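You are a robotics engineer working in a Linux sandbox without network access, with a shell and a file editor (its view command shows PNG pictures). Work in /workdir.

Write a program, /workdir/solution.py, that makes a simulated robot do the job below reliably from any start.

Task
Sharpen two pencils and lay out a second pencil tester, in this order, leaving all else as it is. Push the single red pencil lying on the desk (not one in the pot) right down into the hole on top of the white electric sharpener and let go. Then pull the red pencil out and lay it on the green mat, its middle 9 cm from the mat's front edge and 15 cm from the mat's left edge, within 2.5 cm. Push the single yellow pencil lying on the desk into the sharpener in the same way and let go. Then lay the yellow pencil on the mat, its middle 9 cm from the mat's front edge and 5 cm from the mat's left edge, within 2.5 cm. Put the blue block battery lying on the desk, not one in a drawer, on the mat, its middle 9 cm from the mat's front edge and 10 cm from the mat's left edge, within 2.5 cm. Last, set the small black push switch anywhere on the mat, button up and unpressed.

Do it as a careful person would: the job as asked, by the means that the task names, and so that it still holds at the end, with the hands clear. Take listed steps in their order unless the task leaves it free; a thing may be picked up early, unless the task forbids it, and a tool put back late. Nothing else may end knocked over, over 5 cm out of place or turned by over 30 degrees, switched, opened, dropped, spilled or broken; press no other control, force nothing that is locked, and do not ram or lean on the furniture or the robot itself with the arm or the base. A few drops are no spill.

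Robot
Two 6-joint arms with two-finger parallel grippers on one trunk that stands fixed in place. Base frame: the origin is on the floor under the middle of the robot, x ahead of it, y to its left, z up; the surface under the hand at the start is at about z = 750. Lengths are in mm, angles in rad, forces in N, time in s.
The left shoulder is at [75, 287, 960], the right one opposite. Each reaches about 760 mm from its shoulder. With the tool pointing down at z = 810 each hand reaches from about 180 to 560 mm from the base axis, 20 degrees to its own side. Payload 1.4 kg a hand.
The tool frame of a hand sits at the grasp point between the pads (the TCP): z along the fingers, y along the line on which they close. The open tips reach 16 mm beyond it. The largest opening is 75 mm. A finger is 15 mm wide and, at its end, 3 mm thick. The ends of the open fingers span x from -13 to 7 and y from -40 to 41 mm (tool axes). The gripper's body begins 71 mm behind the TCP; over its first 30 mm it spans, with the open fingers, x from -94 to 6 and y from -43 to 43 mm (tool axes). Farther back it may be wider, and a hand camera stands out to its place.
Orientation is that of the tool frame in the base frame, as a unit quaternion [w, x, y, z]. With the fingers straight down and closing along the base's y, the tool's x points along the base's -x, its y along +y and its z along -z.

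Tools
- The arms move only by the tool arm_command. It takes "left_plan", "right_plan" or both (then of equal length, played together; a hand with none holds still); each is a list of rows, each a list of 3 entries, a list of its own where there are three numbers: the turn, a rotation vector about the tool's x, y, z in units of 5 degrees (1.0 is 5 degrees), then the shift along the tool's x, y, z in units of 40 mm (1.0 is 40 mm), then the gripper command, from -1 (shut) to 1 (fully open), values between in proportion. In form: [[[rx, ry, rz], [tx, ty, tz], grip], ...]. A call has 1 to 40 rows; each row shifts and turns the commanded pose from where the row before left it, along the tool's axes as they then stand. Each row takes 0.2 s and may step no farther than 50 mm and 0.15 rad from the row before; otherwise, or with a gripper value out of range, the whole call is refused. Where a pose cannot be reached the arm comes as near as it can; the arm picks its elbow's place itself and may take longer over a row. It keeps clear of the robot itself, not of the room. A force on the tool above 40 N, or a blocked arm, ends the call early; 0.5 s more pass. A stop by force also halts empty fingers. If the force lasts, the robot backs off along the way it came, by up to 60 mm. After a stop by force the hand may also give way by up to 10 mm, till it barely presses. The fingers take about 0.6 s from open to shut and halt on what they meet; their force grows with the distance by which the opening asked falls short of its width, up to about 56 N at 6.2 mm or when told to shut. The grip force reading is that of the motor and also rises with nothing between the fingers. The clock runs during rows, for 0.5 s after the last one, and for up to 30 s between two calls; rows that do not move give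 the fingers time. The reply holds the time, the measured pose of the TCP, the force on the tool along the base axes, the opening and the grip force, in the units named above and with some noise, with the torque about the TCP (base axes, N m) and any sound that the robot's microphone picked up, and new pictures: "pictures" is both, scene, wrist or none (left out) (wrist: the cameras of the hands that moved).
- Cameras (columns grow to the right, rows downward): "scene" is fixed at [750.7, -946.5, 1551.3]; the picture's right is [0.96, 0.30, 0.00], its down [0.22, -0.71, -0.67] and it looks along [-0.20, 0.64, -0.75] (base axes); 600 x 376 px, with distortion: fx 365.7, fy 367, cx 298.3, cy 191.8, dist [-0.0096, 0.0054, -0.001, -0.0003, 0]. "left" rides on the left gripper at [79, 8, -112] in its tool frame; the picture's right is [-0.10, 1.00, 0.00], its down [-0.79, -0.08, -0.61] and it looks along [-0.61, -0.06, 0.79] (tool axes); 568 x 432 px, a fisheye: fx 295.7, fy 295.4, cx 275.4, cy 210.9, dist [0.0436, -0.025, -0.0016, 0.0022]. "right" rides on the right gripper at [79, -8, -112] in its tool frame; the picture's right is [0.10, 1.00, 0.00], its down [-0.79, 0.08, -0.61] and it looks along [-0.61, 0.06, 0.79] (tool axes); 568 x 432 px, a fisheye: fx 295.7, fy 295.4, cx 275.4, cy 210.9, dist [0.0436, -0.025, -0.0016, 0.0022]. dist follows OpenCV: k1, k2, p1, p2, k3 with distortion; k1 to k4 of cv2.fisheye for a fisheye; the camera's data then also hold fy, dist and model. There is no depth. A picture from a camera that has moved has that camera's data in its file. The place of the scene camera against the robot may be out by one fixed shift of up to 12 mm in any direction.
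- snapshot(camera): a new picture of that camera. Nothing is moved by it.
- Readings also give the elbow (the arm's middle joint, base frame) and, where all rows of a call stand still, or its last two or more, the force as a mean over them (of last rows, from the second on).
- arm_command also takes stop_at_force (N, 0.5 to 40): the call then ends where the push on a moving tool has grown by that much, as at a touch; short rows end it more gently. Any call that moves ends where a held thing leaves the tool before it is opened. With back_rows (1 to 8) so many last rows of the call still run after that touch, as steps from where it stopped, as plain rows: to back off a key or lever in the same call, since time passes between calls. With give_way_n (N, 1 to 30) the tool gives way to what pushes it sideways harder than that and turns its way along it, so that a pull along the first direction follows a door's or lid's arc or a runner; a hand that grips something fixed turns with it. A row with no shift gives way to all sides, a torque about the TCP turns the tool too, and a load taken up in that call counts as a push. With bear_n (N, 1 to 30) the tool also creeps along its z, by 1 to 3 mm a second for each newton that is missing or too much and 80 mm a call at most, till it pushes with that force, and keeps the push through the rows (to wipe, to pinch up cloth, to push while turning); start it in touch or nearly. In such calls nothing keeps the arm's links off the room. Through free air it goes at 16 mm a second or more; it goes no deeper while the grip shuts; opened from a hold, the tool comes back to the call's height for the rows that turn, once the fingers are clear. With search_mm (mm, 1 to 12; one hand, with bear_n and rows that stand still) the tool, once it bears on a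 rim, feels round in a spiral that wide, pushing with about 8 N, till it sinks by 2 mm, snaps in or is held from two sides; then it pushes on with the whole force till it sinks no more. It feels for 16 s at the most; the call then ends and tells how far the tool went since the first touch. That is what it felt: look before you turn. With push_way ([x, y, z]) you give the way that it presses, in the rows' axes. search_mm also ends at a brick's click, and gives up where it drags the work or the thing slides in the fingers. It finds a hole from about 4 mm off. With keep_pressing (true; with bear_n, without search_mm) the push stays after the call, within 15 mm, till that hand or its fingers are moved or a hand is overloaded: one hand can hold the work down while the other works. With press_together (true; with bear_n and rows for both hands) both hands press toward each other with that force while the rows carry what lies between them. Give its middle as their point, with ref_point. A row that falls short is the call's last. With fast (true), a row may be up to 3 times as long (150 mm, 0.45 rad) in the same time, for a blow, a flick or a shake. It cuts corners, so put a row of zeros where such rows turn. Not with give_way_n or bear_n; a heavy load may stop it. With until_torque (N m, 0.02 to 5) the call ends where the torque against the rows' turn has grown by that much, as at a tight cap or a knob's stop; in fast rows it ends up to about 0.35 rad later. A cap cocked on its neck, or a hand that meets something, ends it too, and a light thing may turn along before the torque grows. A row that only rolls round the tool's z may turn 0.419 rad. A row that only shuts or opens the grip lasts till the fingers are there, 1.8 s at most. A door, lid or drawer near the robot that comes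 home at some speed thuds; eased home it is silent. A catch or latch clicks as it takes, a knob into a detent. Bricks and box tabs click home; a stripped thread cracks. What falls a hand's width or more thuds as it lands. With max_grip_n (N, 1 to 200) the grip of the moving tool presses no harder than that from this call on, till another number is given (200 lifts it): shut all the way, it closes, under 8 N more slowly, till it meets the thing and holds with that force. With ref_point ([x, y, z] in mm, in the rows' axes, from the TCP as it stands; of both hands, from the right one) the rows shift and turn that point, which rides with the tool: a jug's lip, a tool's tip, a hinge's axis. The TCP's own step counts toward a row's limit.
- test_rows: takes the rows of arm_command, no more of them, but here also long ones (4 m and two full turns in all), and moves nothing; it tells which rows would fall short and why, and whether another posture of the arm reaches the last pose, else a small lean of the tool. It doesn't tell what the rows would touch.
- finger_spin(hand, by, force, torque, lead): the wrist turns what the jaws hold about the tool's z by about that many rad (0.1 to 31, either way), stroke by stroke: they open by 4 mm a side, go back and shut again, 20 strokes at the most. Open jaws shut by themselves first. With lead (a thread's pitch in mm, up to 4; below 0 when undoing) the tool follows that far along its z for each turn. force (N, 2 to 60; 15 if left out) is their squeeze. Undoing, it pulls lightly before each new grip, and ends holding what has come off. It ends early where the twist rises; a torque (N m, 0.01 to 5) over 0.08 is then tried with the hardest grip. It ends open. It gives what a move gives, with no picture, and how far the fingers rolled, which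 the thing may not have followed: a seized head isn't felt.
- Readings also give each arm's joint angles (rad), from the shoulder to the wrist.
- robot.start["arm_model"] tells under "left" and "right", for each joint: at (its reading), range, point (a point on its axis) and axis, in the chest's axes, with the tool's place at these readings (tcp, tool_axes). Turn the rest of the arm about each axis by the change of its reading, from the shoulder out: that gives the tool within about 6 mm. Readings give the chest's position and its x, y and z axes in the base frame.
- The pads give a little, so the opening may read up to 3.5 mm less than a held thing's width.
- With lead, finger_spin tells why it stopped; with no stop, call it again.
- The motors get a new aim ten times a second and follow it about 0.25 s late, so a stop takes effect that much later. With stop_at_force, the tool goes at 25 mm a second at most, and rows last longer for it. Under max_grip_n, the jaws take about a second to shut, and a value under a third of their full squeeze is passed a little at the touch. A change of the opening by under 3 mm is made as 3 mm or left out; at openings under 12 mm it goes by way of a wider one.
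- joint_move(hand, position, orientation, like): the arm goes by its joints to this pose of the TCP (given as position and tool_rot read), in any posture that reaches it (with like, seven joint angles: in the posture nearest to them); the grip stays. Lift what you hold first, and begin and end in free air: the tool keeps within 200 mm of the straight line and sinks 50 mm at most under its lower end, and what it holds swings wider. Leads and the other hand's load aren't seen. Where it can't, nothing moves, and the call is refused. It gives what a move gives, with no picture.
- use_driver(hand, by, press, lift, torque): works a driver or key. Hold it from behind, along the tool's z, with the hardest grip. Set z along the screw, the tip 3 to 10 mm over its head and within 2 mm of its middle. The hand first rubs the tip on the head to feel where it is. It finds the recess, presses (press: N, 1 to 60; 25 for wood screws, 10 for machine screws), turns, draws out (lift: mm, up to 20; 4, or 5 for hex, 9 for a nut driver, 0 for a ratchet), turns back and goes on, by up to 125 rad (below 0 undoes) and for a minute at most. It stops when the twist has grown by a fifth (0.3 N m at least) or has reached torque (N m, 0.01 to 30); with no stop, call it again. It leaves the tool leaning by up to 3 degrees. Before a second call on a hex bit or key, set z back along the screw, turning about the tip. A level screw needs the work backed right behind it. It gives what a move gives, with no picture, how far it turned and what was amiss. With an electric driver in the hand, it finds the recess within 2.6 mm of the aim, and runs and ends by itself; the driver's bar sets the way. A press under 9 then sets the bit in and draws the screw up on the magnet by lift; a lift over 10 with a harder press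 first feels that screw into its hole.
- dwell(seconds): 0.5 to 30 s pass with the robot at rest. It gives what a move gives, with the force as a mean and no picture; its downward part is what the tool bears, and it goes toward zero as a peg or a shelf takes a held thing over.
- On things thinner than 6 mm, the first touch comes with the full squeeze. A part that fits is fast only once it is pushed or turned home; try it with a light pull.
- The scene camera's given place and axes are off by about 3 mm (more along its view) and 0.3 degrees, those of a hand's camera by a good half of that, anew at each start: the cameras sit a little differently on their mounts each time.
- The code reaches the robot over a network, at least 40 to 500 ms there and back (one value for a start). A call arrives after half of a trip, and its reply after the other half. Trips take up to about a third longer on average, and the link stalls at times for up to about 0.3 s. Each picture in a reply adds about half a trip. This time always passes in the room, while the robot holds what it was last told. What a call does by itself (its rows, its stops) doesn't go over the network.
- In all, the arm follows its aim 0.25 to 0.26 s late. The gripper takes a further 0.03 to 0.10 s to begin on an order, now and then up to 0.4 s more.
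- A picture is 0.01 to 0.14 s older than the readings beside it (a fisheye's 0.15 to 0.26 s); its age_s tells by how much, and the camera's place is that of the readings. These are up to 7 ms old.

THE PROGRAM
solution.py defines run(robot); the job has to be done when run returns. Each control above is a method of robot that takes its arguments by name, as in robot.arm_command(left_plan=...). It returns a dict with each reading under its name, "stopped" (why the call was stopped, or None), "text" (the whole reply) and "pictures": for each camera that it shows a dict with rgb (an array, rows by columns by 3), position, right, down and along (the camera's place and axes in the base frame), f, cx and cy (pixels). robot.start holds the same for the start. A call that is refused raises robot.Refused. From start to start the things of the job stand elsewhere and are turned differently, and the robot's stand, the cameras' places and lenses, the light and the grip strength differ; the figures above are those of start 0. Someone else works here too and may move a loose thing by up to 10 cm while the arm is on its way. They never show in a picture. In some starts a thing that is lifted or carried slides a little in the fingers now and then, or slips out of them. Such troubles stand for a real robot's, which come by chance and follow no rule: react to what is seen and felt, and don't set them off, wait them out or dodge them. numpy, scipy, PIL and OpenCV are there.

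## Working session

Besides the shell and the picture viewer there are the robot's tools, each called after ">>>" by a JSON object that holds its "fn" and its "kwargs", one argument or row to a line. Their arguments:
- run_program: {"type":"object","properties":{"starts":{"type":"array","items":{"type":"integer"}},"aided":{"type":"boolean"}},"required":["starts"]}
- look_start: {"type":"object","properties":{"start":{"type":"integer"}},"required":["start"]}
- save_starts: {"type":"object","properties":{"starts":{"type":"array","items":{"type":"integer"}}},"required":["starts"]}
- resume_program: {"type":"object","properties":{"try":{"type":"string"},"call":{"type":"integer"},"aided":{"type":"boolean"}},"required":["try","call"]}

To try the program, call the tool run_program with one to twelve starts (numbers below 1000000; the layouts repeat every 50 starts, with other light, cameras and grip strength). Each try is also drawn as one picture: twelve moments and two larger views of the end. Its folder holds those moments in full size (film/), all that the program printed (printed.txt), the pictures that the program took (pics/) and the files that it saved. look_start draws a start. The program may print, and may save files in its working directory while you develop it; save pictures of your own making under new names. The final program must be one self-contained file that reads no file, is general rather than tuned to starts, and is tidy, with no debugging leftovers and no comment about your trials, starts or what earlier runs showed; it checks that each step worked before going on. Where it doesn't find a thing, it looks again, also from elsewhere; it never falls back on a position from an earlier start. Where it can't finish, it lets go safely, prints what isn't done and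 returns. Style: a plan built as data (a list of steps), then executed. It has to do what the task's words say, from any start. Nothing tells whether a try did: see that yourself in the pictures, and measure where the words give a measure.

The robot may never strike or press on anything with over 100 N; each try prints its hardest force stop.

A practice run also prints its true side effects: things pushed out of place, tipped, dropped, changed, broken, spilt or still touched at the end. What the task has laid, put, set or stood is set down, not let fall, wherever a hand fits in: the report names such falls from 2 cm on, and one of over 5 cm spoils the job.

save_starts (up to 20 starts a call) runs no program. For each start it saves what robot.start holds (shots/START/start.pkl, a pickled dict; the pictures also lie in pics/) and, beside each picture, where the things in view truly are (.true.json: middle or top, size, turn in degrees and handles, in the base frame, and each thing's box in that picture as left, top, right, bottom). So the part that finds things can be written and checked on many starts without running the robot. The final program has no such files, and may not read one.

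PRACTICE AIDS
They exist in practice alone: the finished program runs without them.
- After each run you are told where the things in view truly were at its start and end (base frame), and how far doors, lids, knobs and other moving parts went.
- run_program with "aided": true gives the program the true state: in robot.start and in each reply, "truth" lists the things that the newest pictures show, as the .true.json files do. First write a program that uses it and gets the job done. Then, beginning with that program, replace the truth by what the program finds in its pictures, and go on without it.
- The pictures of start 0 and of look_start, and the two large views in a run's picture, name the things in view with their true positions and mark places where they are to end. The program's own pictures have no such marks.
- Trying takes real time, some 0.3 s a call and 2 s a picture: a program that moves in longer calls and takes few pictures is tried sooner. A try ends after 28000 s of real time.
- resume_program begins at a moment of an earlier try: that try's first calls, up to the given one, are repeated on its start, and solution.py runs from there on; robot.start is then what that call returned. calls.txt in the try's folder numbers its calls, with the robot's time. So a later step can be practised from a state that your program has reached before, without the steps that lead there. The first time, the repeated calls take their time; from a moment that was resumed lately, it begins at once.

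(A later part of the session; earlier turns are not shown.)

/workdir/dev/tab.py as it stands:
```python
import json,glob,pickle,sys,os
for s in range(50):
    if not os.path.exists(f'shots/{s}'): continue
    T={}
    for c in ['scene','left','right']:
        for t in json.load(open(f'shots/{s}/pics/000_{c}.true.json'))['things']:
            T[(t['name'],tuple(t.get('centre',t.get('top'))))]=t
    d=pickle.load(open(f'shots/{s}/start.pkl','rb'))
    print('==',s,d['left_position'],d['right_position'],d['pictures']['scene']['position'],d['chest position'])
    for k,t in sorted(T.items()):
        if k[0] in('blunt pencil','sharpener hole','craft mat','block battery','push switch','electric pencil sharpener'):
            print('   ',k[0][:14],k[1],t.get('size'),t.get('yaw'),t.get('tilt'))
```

```bash
cd /workdir && cat > dev/mont.py <<'E'
import pickle,sys,cv2,numpy as np
starts=[int(a) for a in sys.argv[2:]]
rows=[]
for s in starts:
    d=pickle.load(open(f'shots/{s}/start.pkl','rb'))
    ims=[]
    for c in ['scene','left','right']:
        im=d['pictures'][c]['rgb']
        h=432
        im=cv2.resize(im,(int(im.shape[1]*h/im.shape[0]),h))
        ims.append(im)
    r=np.hstack(ims)
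    r=cv2.resize(r,(1820,432))
    cv2.putText(r,str(s),(5,25),0,1,(255,255,0),2)
    rows.append(r)
cv2.imwrite(sys.argv[1],np.vstack(rows)[:,:,::-1])
E
python3 dev/mont.py dev/m.png 0 2 9 13
python3 - <<'E'
import pickle
for s in range(0,40,3):
    d=pickle.load(open(f'/workdir/shots/{s}/start.pkl','rb'))
    print(s,[(c,p['rgb'].shape,p['f'],p['cx'],p['cy'],p['model']) for c,p in d['pictures'].items()])
E
```

```text
0 [('scene', (376, 600, 3), 365.7, 298.3, 191.8, 'radial'), ('right', (432, 568, 3), 295.7, 275.4, 210.9, 'fisheye'), ('left', (432, 568, 3), 295.7, 275.4, 210.9, 'fisheye')]
3 [('scene', (376, 600, 3), 343.0, 298.3, 191.8, 'radial'), ('right', (432, 568, 3), 295.7, 275.4, 210.9, 'fisheye'), ('left', (432, 568, 3), 295.7, 275.4, 210.9, 'fisheye')]
6 [('scene', (376, 600, 3), 498.6, 298.3, 191.8, 'radial'), ('right', (432, 568, 3), 295.7, 275.4, 210.9, 'fisheye'), ('left', (432, 568, 3), 295.7, 275.4, 210.9, 'fisheye')]
9 [('scene', (376, 600, 3), 428.9, 298.3, 191.8, 'radial'), ('right', (432, 568, 3), 295.7, 275.4, 210.9, 'fisheye'), ('left', (432, 568, 3), 295.7, 275.4, 210.9, 'fisheye')]
12 [('scene', (376, 600, 3), 498.6, 298.3, 191.8, 'radial'), ('right', (432, 568, 3), 295.7, 275.4, 210.9, 'fisheye'), ('left', (432, 568, 3), 295.7, 275.4, 210.9, 'fisheye')]
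15 [('scene', (376, 600, 3), 498.6, 298.3, 191.8, 'radial'), ('right', (432, 568, 3), 295.7, 275.4, 210.9, 'fisheye'), ('left', (432, 568, 3), 295.7, 275.4, 210.9, 'fisheye')]
18 [('scene', (376, 600, 3), 436.8, 298.3, 191.8, 'radial'), ('right', (432, 568, 3), 295.7, 275.4, 210.9, 'fisheye'), ('left', (432, 568, 3), 295.7, 275.4, 210.9, 'fisheye')]
21 [('scene', (376, 600, 3), 365.0, 298.3, 191.8, 'radial'), ('right', (432, 568, 3), 295.7, 275.4, 210.9, 'fisheye'), ('left', (432, 568, 3), 295.7, 275.4, 210.9, 'fisheye')]
24 [('scene', (376, 600, 3), 347.6, 298.3, 191.8, 'radial'), ('right', (432, 568, 3), 295.7, 275.4, 210.9, 'fisheye'), ('left', (432, 568, 3), 295.7, 275.4, 210.9, 'fisheye')]
27 [('scene', (376, 600, 3), 498.6, 298.3, 191.8, 'radial'), ('right', (432, 568, 3), 295.7, 275.4, 210.9, 'fisheye'), ('left', (432, 568, 3), 295.7, 275.4, 210.9, 'fisheye')]
30 [('scene', (376, 600, 3), 409.7, 298.3, 191.8, 'radial'), ('right', (432, 568, 3), 295.7, 275.4, 210.9, 'fisheye'), ('left', (432, 568, 3), 295.7, 275.4, 210.9, 'fisheye')]
33 [('scene', (376, 600, 3), 498.6, 298.3, 191.8, 'radial'), ('right', (432, 568, 3), 295.7, 275.4, 210.9, 'fisheye'), ('left', (432, 568, 3), 295.7, 275.4, 210.9, 'fisheye')]
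36 [('scene', (376, 600, 3), 395.8, 298.3, 191.8, 'radial'), ('right', (432, 568, 3), 295.7, 275.4, 210.9, 'fisheye'), ('left', (432, 568, 3), 295.7, 275.4, 210.9, 'fisheye')]
39 [('scene', (376, 600, 3), 498.6, 298.3, 191.8, 'radial'), ('right', (432, 568, 3), 295.7, 275.4, 210.9, 'fisheye'), ('left', (432, 568, 3), 295.7, 275.4, 210.9, 'fisheye')]
```

View /workdir/dev/m.png

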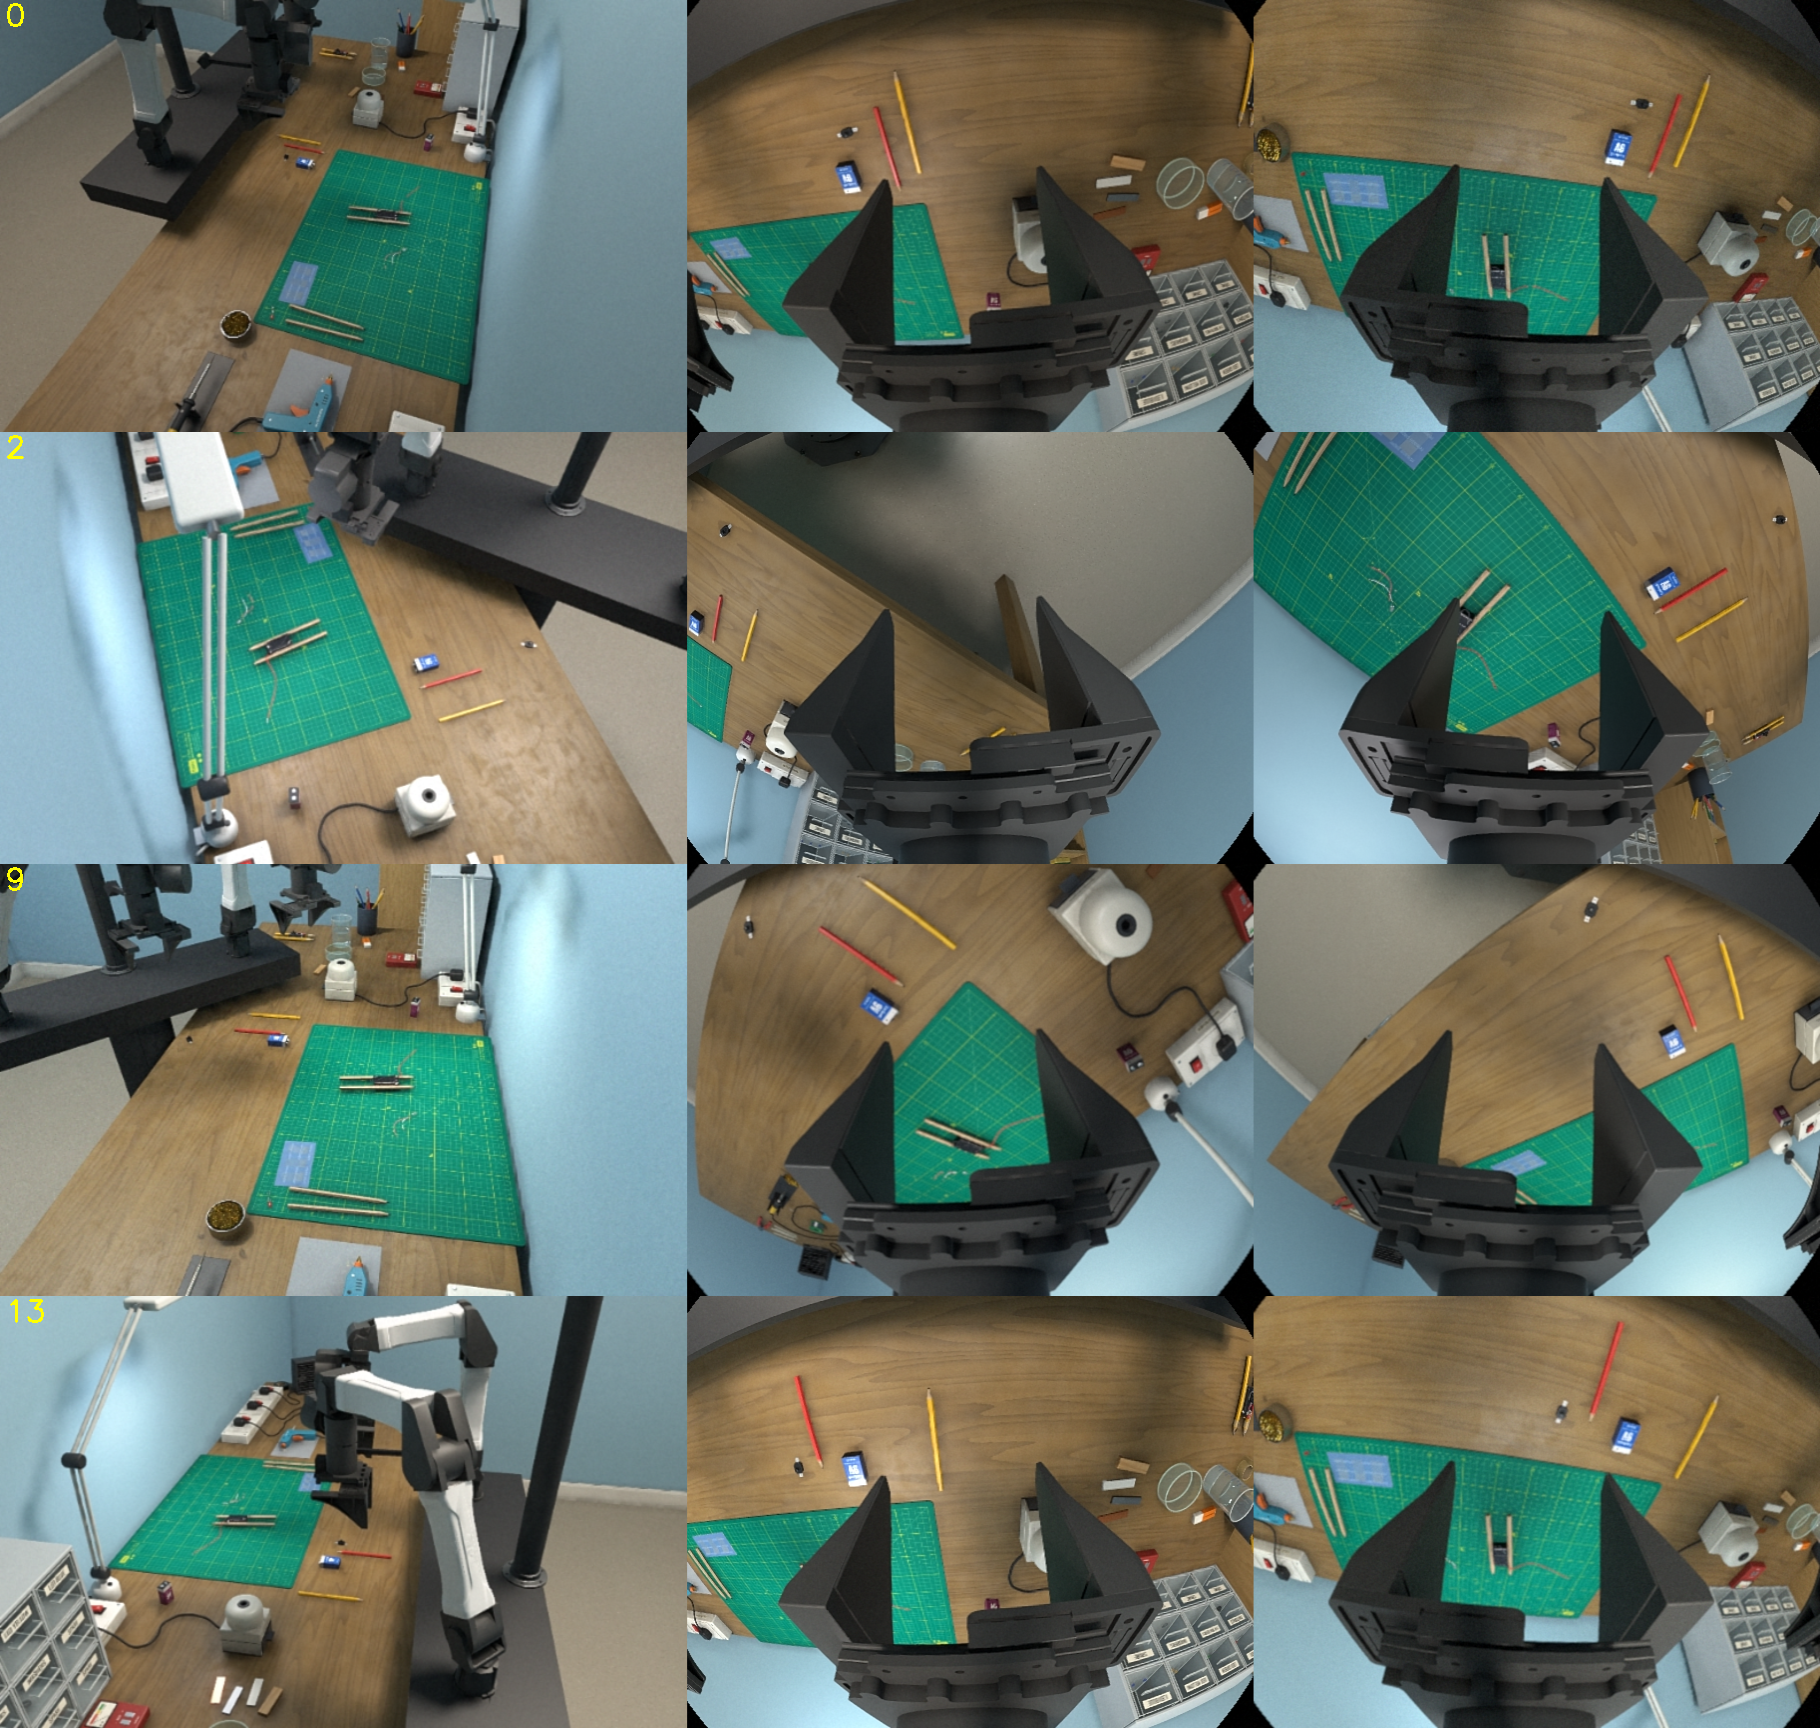

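>>> {"fn": "save_starts", "kwargs": {
  "starts": [40,41,42,43,44,45,46,47,48,49]
}}

```text
shots/40: start.pkl, pics/000_scene.true.json, pics/000_right.true.json, pics/000_left.true.json
shots/41: start.pkl, pics/000_scene.true.json, pics/000_right.true.json, pics/000_left.true.json
shots/42: start.pkl, pics/000_scene.true.json, pics/000_right.true.json, pics/000_left.true.json
shots/43: start.pkl, pics/000_scene.true.json, pics/000_right.true.json, pics/000_left.true.json
shots/44: start.pkl, pics/000_scene.true.json, pics/000_right.true.json, pics/000_left.true.json
shots/45: start.pkl, pics/000_scene.true.json, pics/000_right.true.json, pics/000_left.true.json
shots/46: start.pkl, pics/000_scene.true.json, pics/000_right.true.json, pics/000_left.true.json
shots/47: start.pkl, pics/000_scene.true.json, pics/000_right.true.json, pics/000_left.true.json
shots/48: start.pkl, pics/000_scene.true.json, pics/000_right.true.json, pics/000_left.true.json
shots/49: start.pkl, pics/000_scene.true.json, pics/000_right.true.json, pics/000_left.true.json
```

```bash
cd /workdir && python3 dev/tab.py | sed -n '/== 40/,$p' | grep -v "electric penci"; python3 - <<'E'
import pickle,cv2,numpy as np
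d=pickle.load(open('/workdir/shots/9/start.pkl','rb'))
im=d['pictures']['left']['rgb']
a=cv2.resize(im[0:230,30:568],None,fx=3,fy=3,interpolation=cv2.INTER_CUBIC)
d=pickle.load(open('/workdir/shots/13/start.pkl','rb'))
im=d['pictures']['scene']['rgb']
b=cv2.resize(im[180:376,0:400],None,fx=4,fy=4,interpolation=cv2.INTER_CUBIC)
b=cv2.copyMakeBorder(b,0,0,0,a.shape[1]-b.shape[1],0)
cv2.imwrite('/workdir/dev/m.png',np.vstack([a,b])[:,:,::-1])
E
```

```text
== 40 [270.5, 40.6, 1002.0] [315.2, -236.9, 1000.1] [  760.  -1606.4  2009.1] [0.0, -0.0, 959.8]
    block battery (374.0, -150.0, 759.0) [26.0, 18.0, 49.0] -90.0 90
    blunt pencil (332.0, 24.0, 753.0) [150.0, 8.0, 7.0] 180.0 0
    blunt pencil (349.0, -54.0, 753.0) [138.0, 8.0, 7.0] 0.0 0
    craft mat (666.0, -350.0, 751.0) [600.0, 450.0, 3.0] -90.0 0
    push switch (206.0, -204.0, 753.0) [31.0, 13.0, 6.0] -114.0 0
    sharpener hole (490.0, 120.0, 810.0) [9.0, 9.0] -90.0 None
== 41 [263.9, 74.0, 1001.9] [307.3, -132.2, 1001.3] [ 707.8 -796.5 1691.3] [0.0, 0.0, 960.1]
    block battery (424.0, -50.0, 759.0) [26.0, 18.0, 49.0] -90.0 90
    blunt pencil (354.0, -3.0, 753.0) [138.0, 8.0, 7.0] 0.0 0
    blunt pencil (372.0, 61.0, 753.0) [150.0, 8.0, 7.0] 180.0 0
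    craft mat (716.0, -250.0, 751.0) [600.0, 450.0, 3.0] -90.0 0
    push switch (223.0, -89.0, 753.0) [31.0, 13.0, 6.0] -144.0 0
    sharpener hole (540.0, 220.0, 810.0) [9.0, 9.0] -90.0 None
== 42 [259.9, 81.0, 1001.9] [305.2, -143.7, 1004.9] [  189.4 -1311.4  1569.6] [0.1, -0.1, 960.1]
    block battery (374.0, -50.0, 759.0) [26.0, 18.0, 49.0] -90.0 90
    blunt pencil (351.0, 8.0, 753.0) [138.0, 8.0, 7.0] 0.0 0
    blunt pencil (360.0, 82.0, 753.0) [150.0, 8.0, 7.0] 180.0 0
    craft mat (666.0, -250.0, 751.0) [600.0, 450.0, 3.0] -90.0 0
    push switch (319.0, -143.0, 753.0) [31.0, 13.0, 6.0] 5.0 0
    sharpener hole (490.0, 220.0, 810.0) [9.0, 9.0] -90.0 None
== 43 [268.3, 54.9, 1002.1] [302.9, -252.1, 1001.2] [  280.1 -1117.5  1403.1] [0.1, 0.0, 960.1]
    block battery (424.0, -150.0, 759.0) [26.0, 18.0, 49.0] -90.0 90
    blunt pencil (367.0, 29.0, 753.0) [150.0, 8.0, 7.0] 180.0 0
    blunt pencil (369.0, -91.0, 753.0) [138.0, 8.0, 7.0] 0.0 0
    craft mat (716.0, -350.0, 751.0) [600.0, 450.0, 3.0] -90.0 0
    push switch (350.0, -181.0, 753.0) [31.0, 13.0, 6.0] -56.0 0
    sharpener hole (540.0, 120.0, 810.0) [9.0, 9.0] -90.0 None
== 44 [261.0, 77.5, 1001.7] [310.4, -242.1, 1001.3] [ 741.2 -964.9 1545.5] [0.1, 0.0, 960.1]
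    block battery (374.0, -100.0, 759.0) [26.0, 18.0, 49.0] -90.0 90
    blunt pencil (314.0, 1.0, 753.0) [150.0, 8.0, 7.0] 180.0 0
    blunt pencil (315.0, -65.0, 753.0) [138.0, 8.0, 7.0] 0.0 0
    craft mat (666.0, -300.0, 751.0) [600.0, 450.0, 3.0] -90.0 0
    push switch (357.0, -164.0, 753.0) [31.0, 13.0, 6.0] -48.0 0
    sharpener hole (490.0, 170.0, 810.0) [9.0, 9.0] -90.0 None
== 45 [262.3, 71.9, 1001.7] [295.6, -154.1, 1001.3] [  730.7 -1159.1  1856.2] [0.1, -0.1, 960.0]
    block battery (374.0, -100.0, 759.0) [26.0, 18.0, 49.0] -90.0 90
    blunt pencil (342.0, 0.0, 753.0) [138.0, 8.0, 7.0] 0.0 0
    blunt pencil (363.0, 42.0, 753.0) [150.0, 8.0, 7.0] 180.0 0
    craft mat (666.0, -300.0, 751.0) [600.0, 450.0, 3.0] -90.0 0
    push switch (243.0, -160.0, 753.0) [31.0, 13.0, 6.0] 166.0 0
    sharpener hole (490.0, 170.0, 810.0) [9.0, 9.0] -90.0 None
== 46 [270.2, 45.4, 1002.2] [298.1, -260.1, 1028.9] [ 745.5  506.5 1412.8] [0.1, 0.1, 959.9]
    block battery (406.0, -123.0, 759.0) [26.0, 18.0, 49.0] -135.0 90
    blunt pencil (433.0, -46.0, 753.0) [138.0, 8.0, 7.0] -45.0 0
    blunt pencil (467.0, -6.0, 753.0) [150.0, 8.0, 7.0] 135.0 0
    craft mat (471.0, -471.0, 751.0) [600.0, 450.0, 3.0] -135.0 0
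    push switch (341.0, 98.0, 753.0) [31.0, 13.0, 6.0] -174.0 0
    sharpener hole (679.0, -14.0, 810.0) [9.0, 9.0] -135.0 None
== 47 [259.1, 84.3, 1001.1] [243.9, -121.8, 1031.9] [ 412.4 -969.6 1516.7] [0.1, -0.1, 960.0]
    block battery (374.0, -50.0, 759.0) [26.0, 18.0, 49.0] -90.0 90
    blunt pencil (339.0, 36.0, 753.0) [138.0, 8.0, 7.0] 0.0 0
    blunt pencil (345.0, 104.0, 753.0) [150.0, 8.0, 7.0] 180.0 0
    craft mat (666.0, -250.0, 751.0) [600.0, 450.0, 3.0] -90.0 0
    push switch (344.0, -175.0, 753.0) [31.0, 13.0, 6.0] 48.0 0
    sharpener hole (490.0, 220.0, 810.0) [9.0, 9.0] -90.0 None
== 48 [272.8, 22.9, 1002.6] [320.5, -227.4, 1001.3] [  760.2 -1112.4  1419.7] [-0.0, 0.1, 960.0]
    block battery (424.0, -150.0, 759.0) [26.0, 18.0, 49.0] -90.0 90
    blunt pencil (370.0, -109.0, 753.0) [138.0, 8.0, 7.0] 0.0 0
    blunt pencil (395.0, -36.0, 753.0) [150.0, 8.0, 7.0] 180.0 0
    craft mat (716.0, -350.0, 751.0) [600.0, 450.0, 3.0] -90.0 0
    push switch (322.0, -270.0, 753.0) [31.0, 13.0, 6.0] -162.0 0
    sharpener hole (540.0, 120.0, 810.0) [9.0, 9.0] -90.0 None
== 49 [269.0, 50.9, 1002.1] [288.2, -166.4, 1000.6] [  601.4 -1205.   1827.2] [0.1, -0.2, 959.9]
    block battery (374.0, -100.0, 759.0) [26.0, 18.0, 49.0] -90.0 90
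    blunt pencil (314.0, 6.0, 753.0) [150.0, 8.0, 7.0] 180.0 0
    blunt pencil (355.0, -16.0, 753.0) [138.0, 8.0, 7.0] 0.0 0
    craft mat (666.0, -300.0, 751.0) [600.0, 450.0, 3.0] -90.0 0
    push switch (262.0, -123.0, 753.0) [31.0, 13.0, 6.0] -143.0 0
    sharpener hole (490.0, 170.0, 810.0) [9.0, 9.0] -90.0 None
```

View /workdir/dev/m.png

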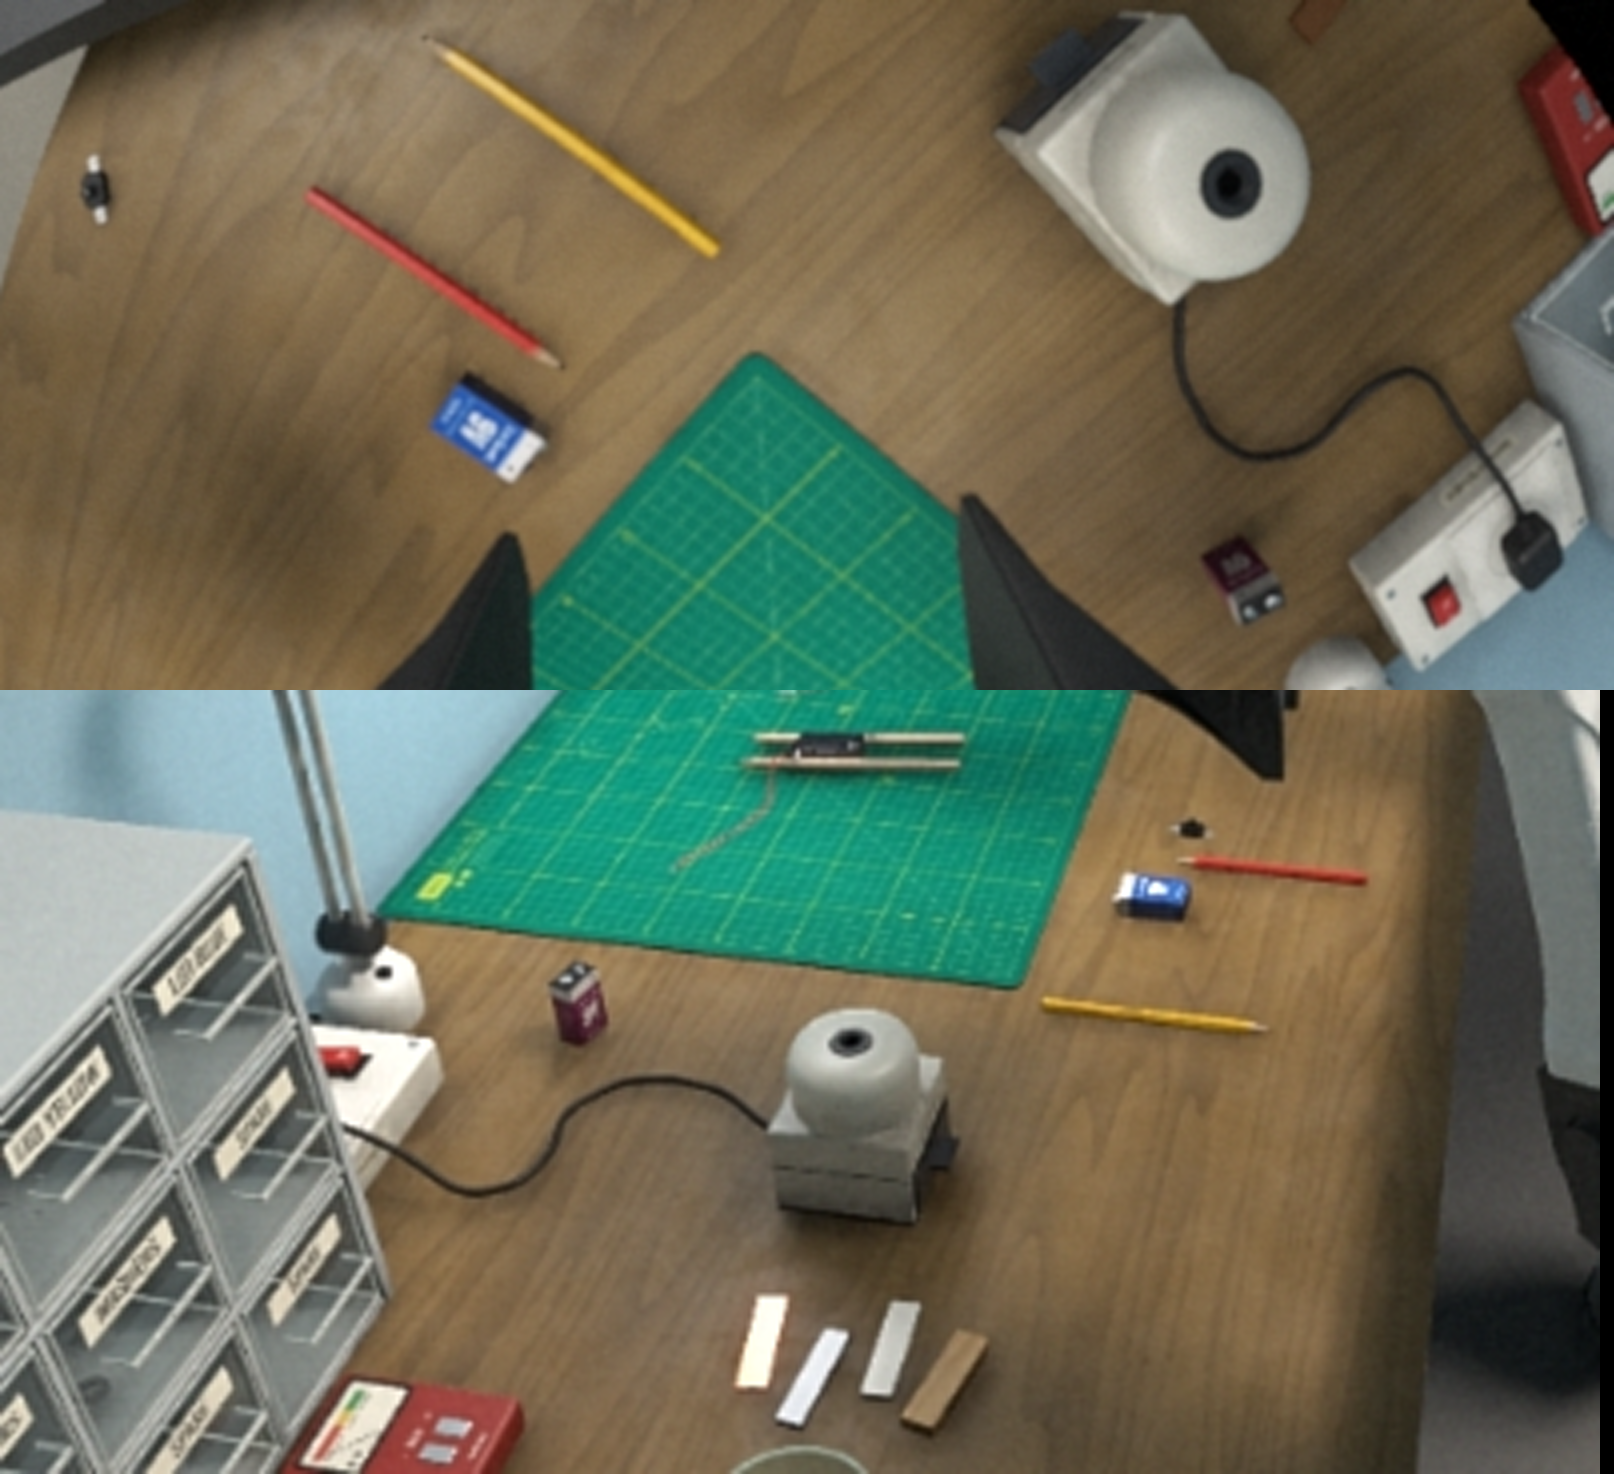

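```bash
cd /workdir && cat > dev/common.py <<'E'
import json,pickle,numpy as np,cv2,os
from scipy.spatial.transform import Rotation as Rot
def load(s): return pickle.load(open(f'/workdir/shots/{s}/start.pkl','rb'))
def truth(s):
    T={}
    for c in ['scene','left','right']:
        for t in json.load(open(f'/workdir/shots/{s}/pics/000_{c}.true.json'))['things']:
            T[(t['name'],tuple(t.get('centre',t.get('top'))))]=t
    return named(T.values())
def named(ts):
    o={}
    for t in ts:
        n=t['name']
        if n=='blunt pencil' or (n.endswith('pencil') and t['size'][0] in (138,150)): o['red' if t['size'][0]<145 else 'yellow']=t
        elif n=='craft mat': o['mat']=t
        elif n=='sharpener hole': o['hole']=t
        elif n=='push switch': o['switch']=t
        elif n=='block battery' and (t['tilt']>45 or 'battery' not in o): o['battery']=t
        elif n=='electric pencil sharpener': o['sharpener']=t
    return o
def camR(p):
    R=np.array([p['right'],p['down'],p['along']],float).T
    u,_,vt=np.linalg.svd(R); return u@vt
def project(p,X,R=None,t=None):
    R=camR(p) if R is None else R; t=np.array(p['position']) if t is None else t
    c=(np.atleast_2d(X)-t)@R
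    k=p['dist']
    if p['model']=='fisheye':
        r=np.hypot(c[:,0],c[:,1])+1e-9; th=np.arctan2(r,c[:,2]); t2=th*th
        d=th*(1+t2*(k[0]+t2*(k[1]+t2*(k[2]+t2*k[3]))))/r
        x,y=c[:,0]*d,c[:,1]*d
    else:
        a,b=c[:,0]/c[:,2],c[:,1]/c[:,2]; r2=a*a+b*b
        g=1+r2*(k[0]+r2*(k[1]+r2*k[4]))
        x=a*g+2*k[2]*a*b+k[3]*(r2+2*a*a); y=b*g+k[2]*(r2+2*b*b)+2*k[3]*a*b
    return np.c_[p['f']*x+p['cx'],p['fy']*y+p['cy']]
def box(t,z=None):
    c=np.array(t['centre'],float);a=np.radians(t['yaw']);sx,sy,sz=t['size']
    if t.get('tilt',0)==90 and 'battery' in t['name']: sy,sz=sz,sy
    u=np.array([np.cos(a),np.sin(a),0]);v=np.array([-np.sin(a),np.cos(a),0])
    c[2]=t['foot_top_z'][1]
    P=[c+u*sx/2*i+v*sy/2*j for i,j in[(-1,-1),(1,-1),(1,1),(-1,1),(-1,-1)]]
    return np.vstack([np.linspace(P[i],P[i+1],40) for i in range(4)])
E
cat > dev/over.py <<'E'
import sys; sys.path.insert(0,'/workdir/dev')
from common import *
rows=[]
for s in map(int,sys.argv[1:]):
    d=load(s);T=truth(s);ims=[]
    for c in['scene','left','right']:
        p=d['pictures'][c];im=p['rgb'].copy()
        for k,t in T.items():
            if k=='hole': continue
            cv2.polylines(im,[np.int32(project(p,box(t))*16)],False,(255,0,255),1,cv2.LINE_AA,4)
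        ims.append(cv2.copyMakeBorder(im,0,432-im.shape[0],0,0,0))
    rows.append(np.hstack(ims))
cv2.imwrite('/workdir/dev/m.png',np.vstack(rows)[:,:,::-1])
E
python3 dev/over.py 0 5 9
```

```text
(no output)
```

View /workdir/dev/m.png

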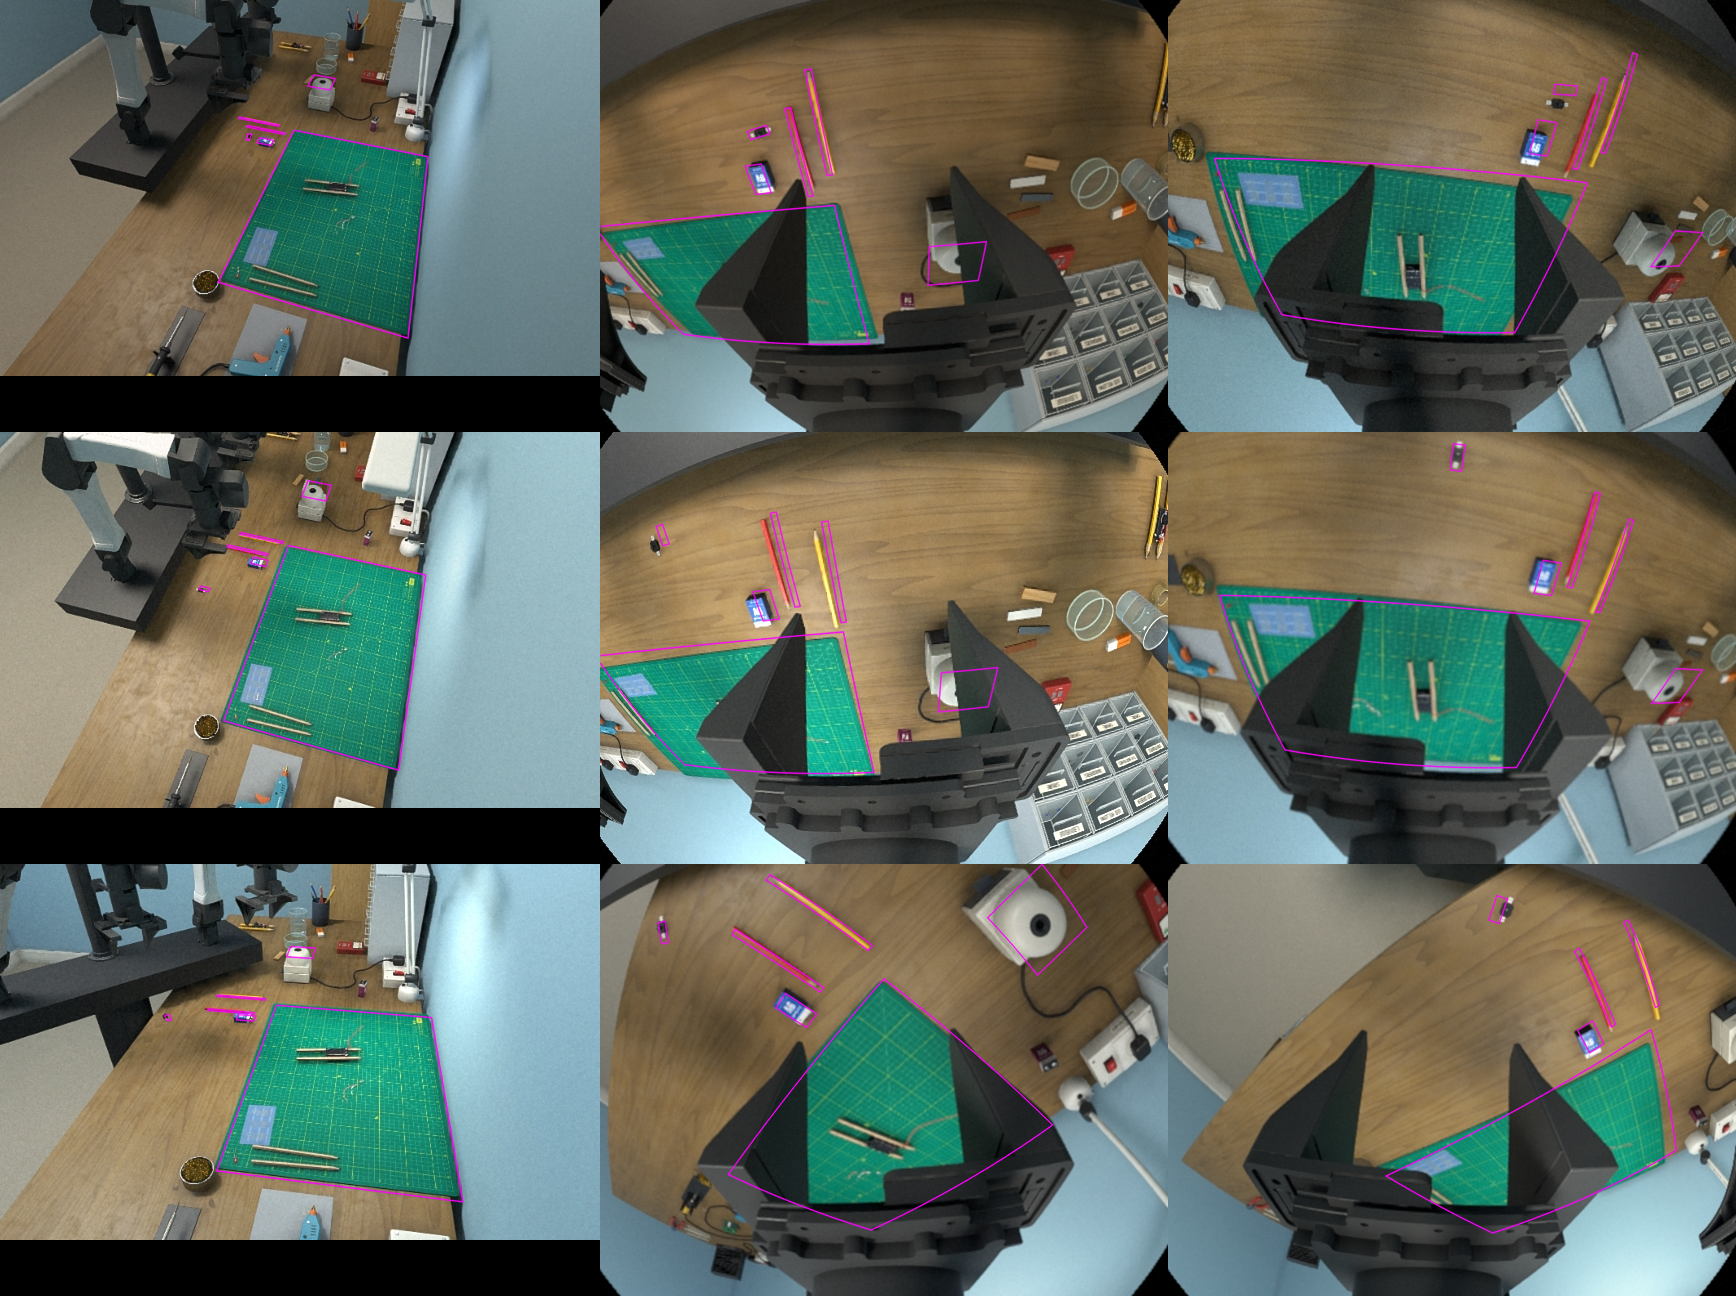

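```bash
cd /workdir && python3 - <<'E'
import sys; sys.path.insert(0,'/workdir/dev')
from common import *
ims=[]
for s in [4,6,8,17,27,33,34,39,46]:
    im=load(s)['pictures']['scene']['rgb'].copy(); cv2.putText(im,str(s),(5,25),0,1,(255,255,0),2); ims.append(im)
cv2.imwrite('/workdir/dev/m.png',np.vstack([np.hstack(ims[i:i+3]) for i in (0,3,6)])[:,:,::-1])
import collections
names=collections.defaultdict(list)
for s in range(50):
    m=truth(s)['mat'];a=np.radians(m['yaw']+90);u=np.array([np.cos(a),np.sin(a)]);v=np.array([-u[1],u[0]])
    o=np.array(m['centre'][:2])-225*u+300*v
    seen=set()
    for c in ['scene','left','right']:
        for t in json.load(open(f'/workdir/shots/{s}/pics/000_{c}.true.json'))['things']:
            p=t.get('centre',t.get('top'));k=(t['name'],tuple(p))
            if k in seen: continue
            seen.add(k);d=np.array(p[:2])-o
            names[(t['name'],tuple(t.get('size',[])))].append([d@u,d@v,p[2]])
for k,v in sorted(names.items()):
    v=np.array(v);print(k,len(v),v.min(0).round(),v.max(0).round())
E
```

```text
('acrylic bar', (60.0, 16.0, 5.0)) 46 [ -4. 294. 752.] [ -4. 294. 752.]
('battery clip', (25.0, 13.0, 5.0)) 1 [ 229. -228.  762.] [ 229. -228.  762.]
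('beech block', (60.0, 18.0, 9.0)) 46 [-38. 311. 754.] [-38. 311. 754.]
('block battery', (26.0, 18.0, 49.0)) 51 [ -67. -101.  759.] [259.  85. 774.]
('blunt pencil', (138.0, 8.0, 7.0)) 50 [-140. -152.  753.] [-81.   0. 753.]
('blunt pencil', (150.0, 8.0, 7.0)) 50 [-131.  -29.  753.] [-77.  79. 753.]
('copper strip', (60.0, 16.0, 3.0)) 41 [ 64. 300. 751.] [ 64. 300. 751.]
('craft mat', (600.0, 450.0, 3.0)) 50 [ 225. -300.  751.] [ 225. -300.  751.]
('electric pencil sharpener', (76.0, 80.0, 97.0)) 46 [ 49. 170. 798.] [ 50. 170. 798.]
('glass test dish', (84.0, 84.0, 30.0)) 2 [  4. 420. 765.] [  4. 420. 765.]
('glued pencil', (165.0, 8.0, 7.0)) 39 [ 190. -252.  762.] [ 190. -251.  762.]
('glued pencil', (168.0, 8.0, 7.0)) 41 [ 186. -218.  762.] [ 187. -217.  762.]
('led', (36.0, 5.0, 6.0)) 3 [  33. -567.  756.] [  33. -567.  756.]
('pencil', (172.0, 8.0, 7.0)) 2 [ 149. -545.  756.] [ 149. -545.  756.]
('push switch', (31.0, 13.0, 6.0)) 50 [-291. -236.  753.] [-79.  35. 753.]
('push switch button', ()) 8 [-290. -194.  759.] [-229.  -29.  759.]
('release card', (110.0, 60.0, 1.0)) 25 [  60. -480.  753.] [  60. -480.  753.]
('sharpener cord', ()) 1 [217. 177. 763.] [217. 177. 763.]
('sharpener hole', (9.0, 9.0)) 50 [ 49. 170. 810.] [ 50. 170. 810.]
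('shavings drawer', ()) 46 [ 34. 170. 764.] [ 34. 170. 764.]
('steel bar', (60.0, 14.0, 5.0)) 44 [ 30. 317. 752.] [ 31. 318. 752.]
('tape strip', ()) 11 [  58. -513.  754.] [  62. -447.  754.]
('taped battery', (27.0, 18.0, 49.0)) 28 [ 202. -232.  762.] [ 203. -232.  762.]
('wire', ()) 17 [ 195. -354.  754.] [ 243. -146.  772.]
```

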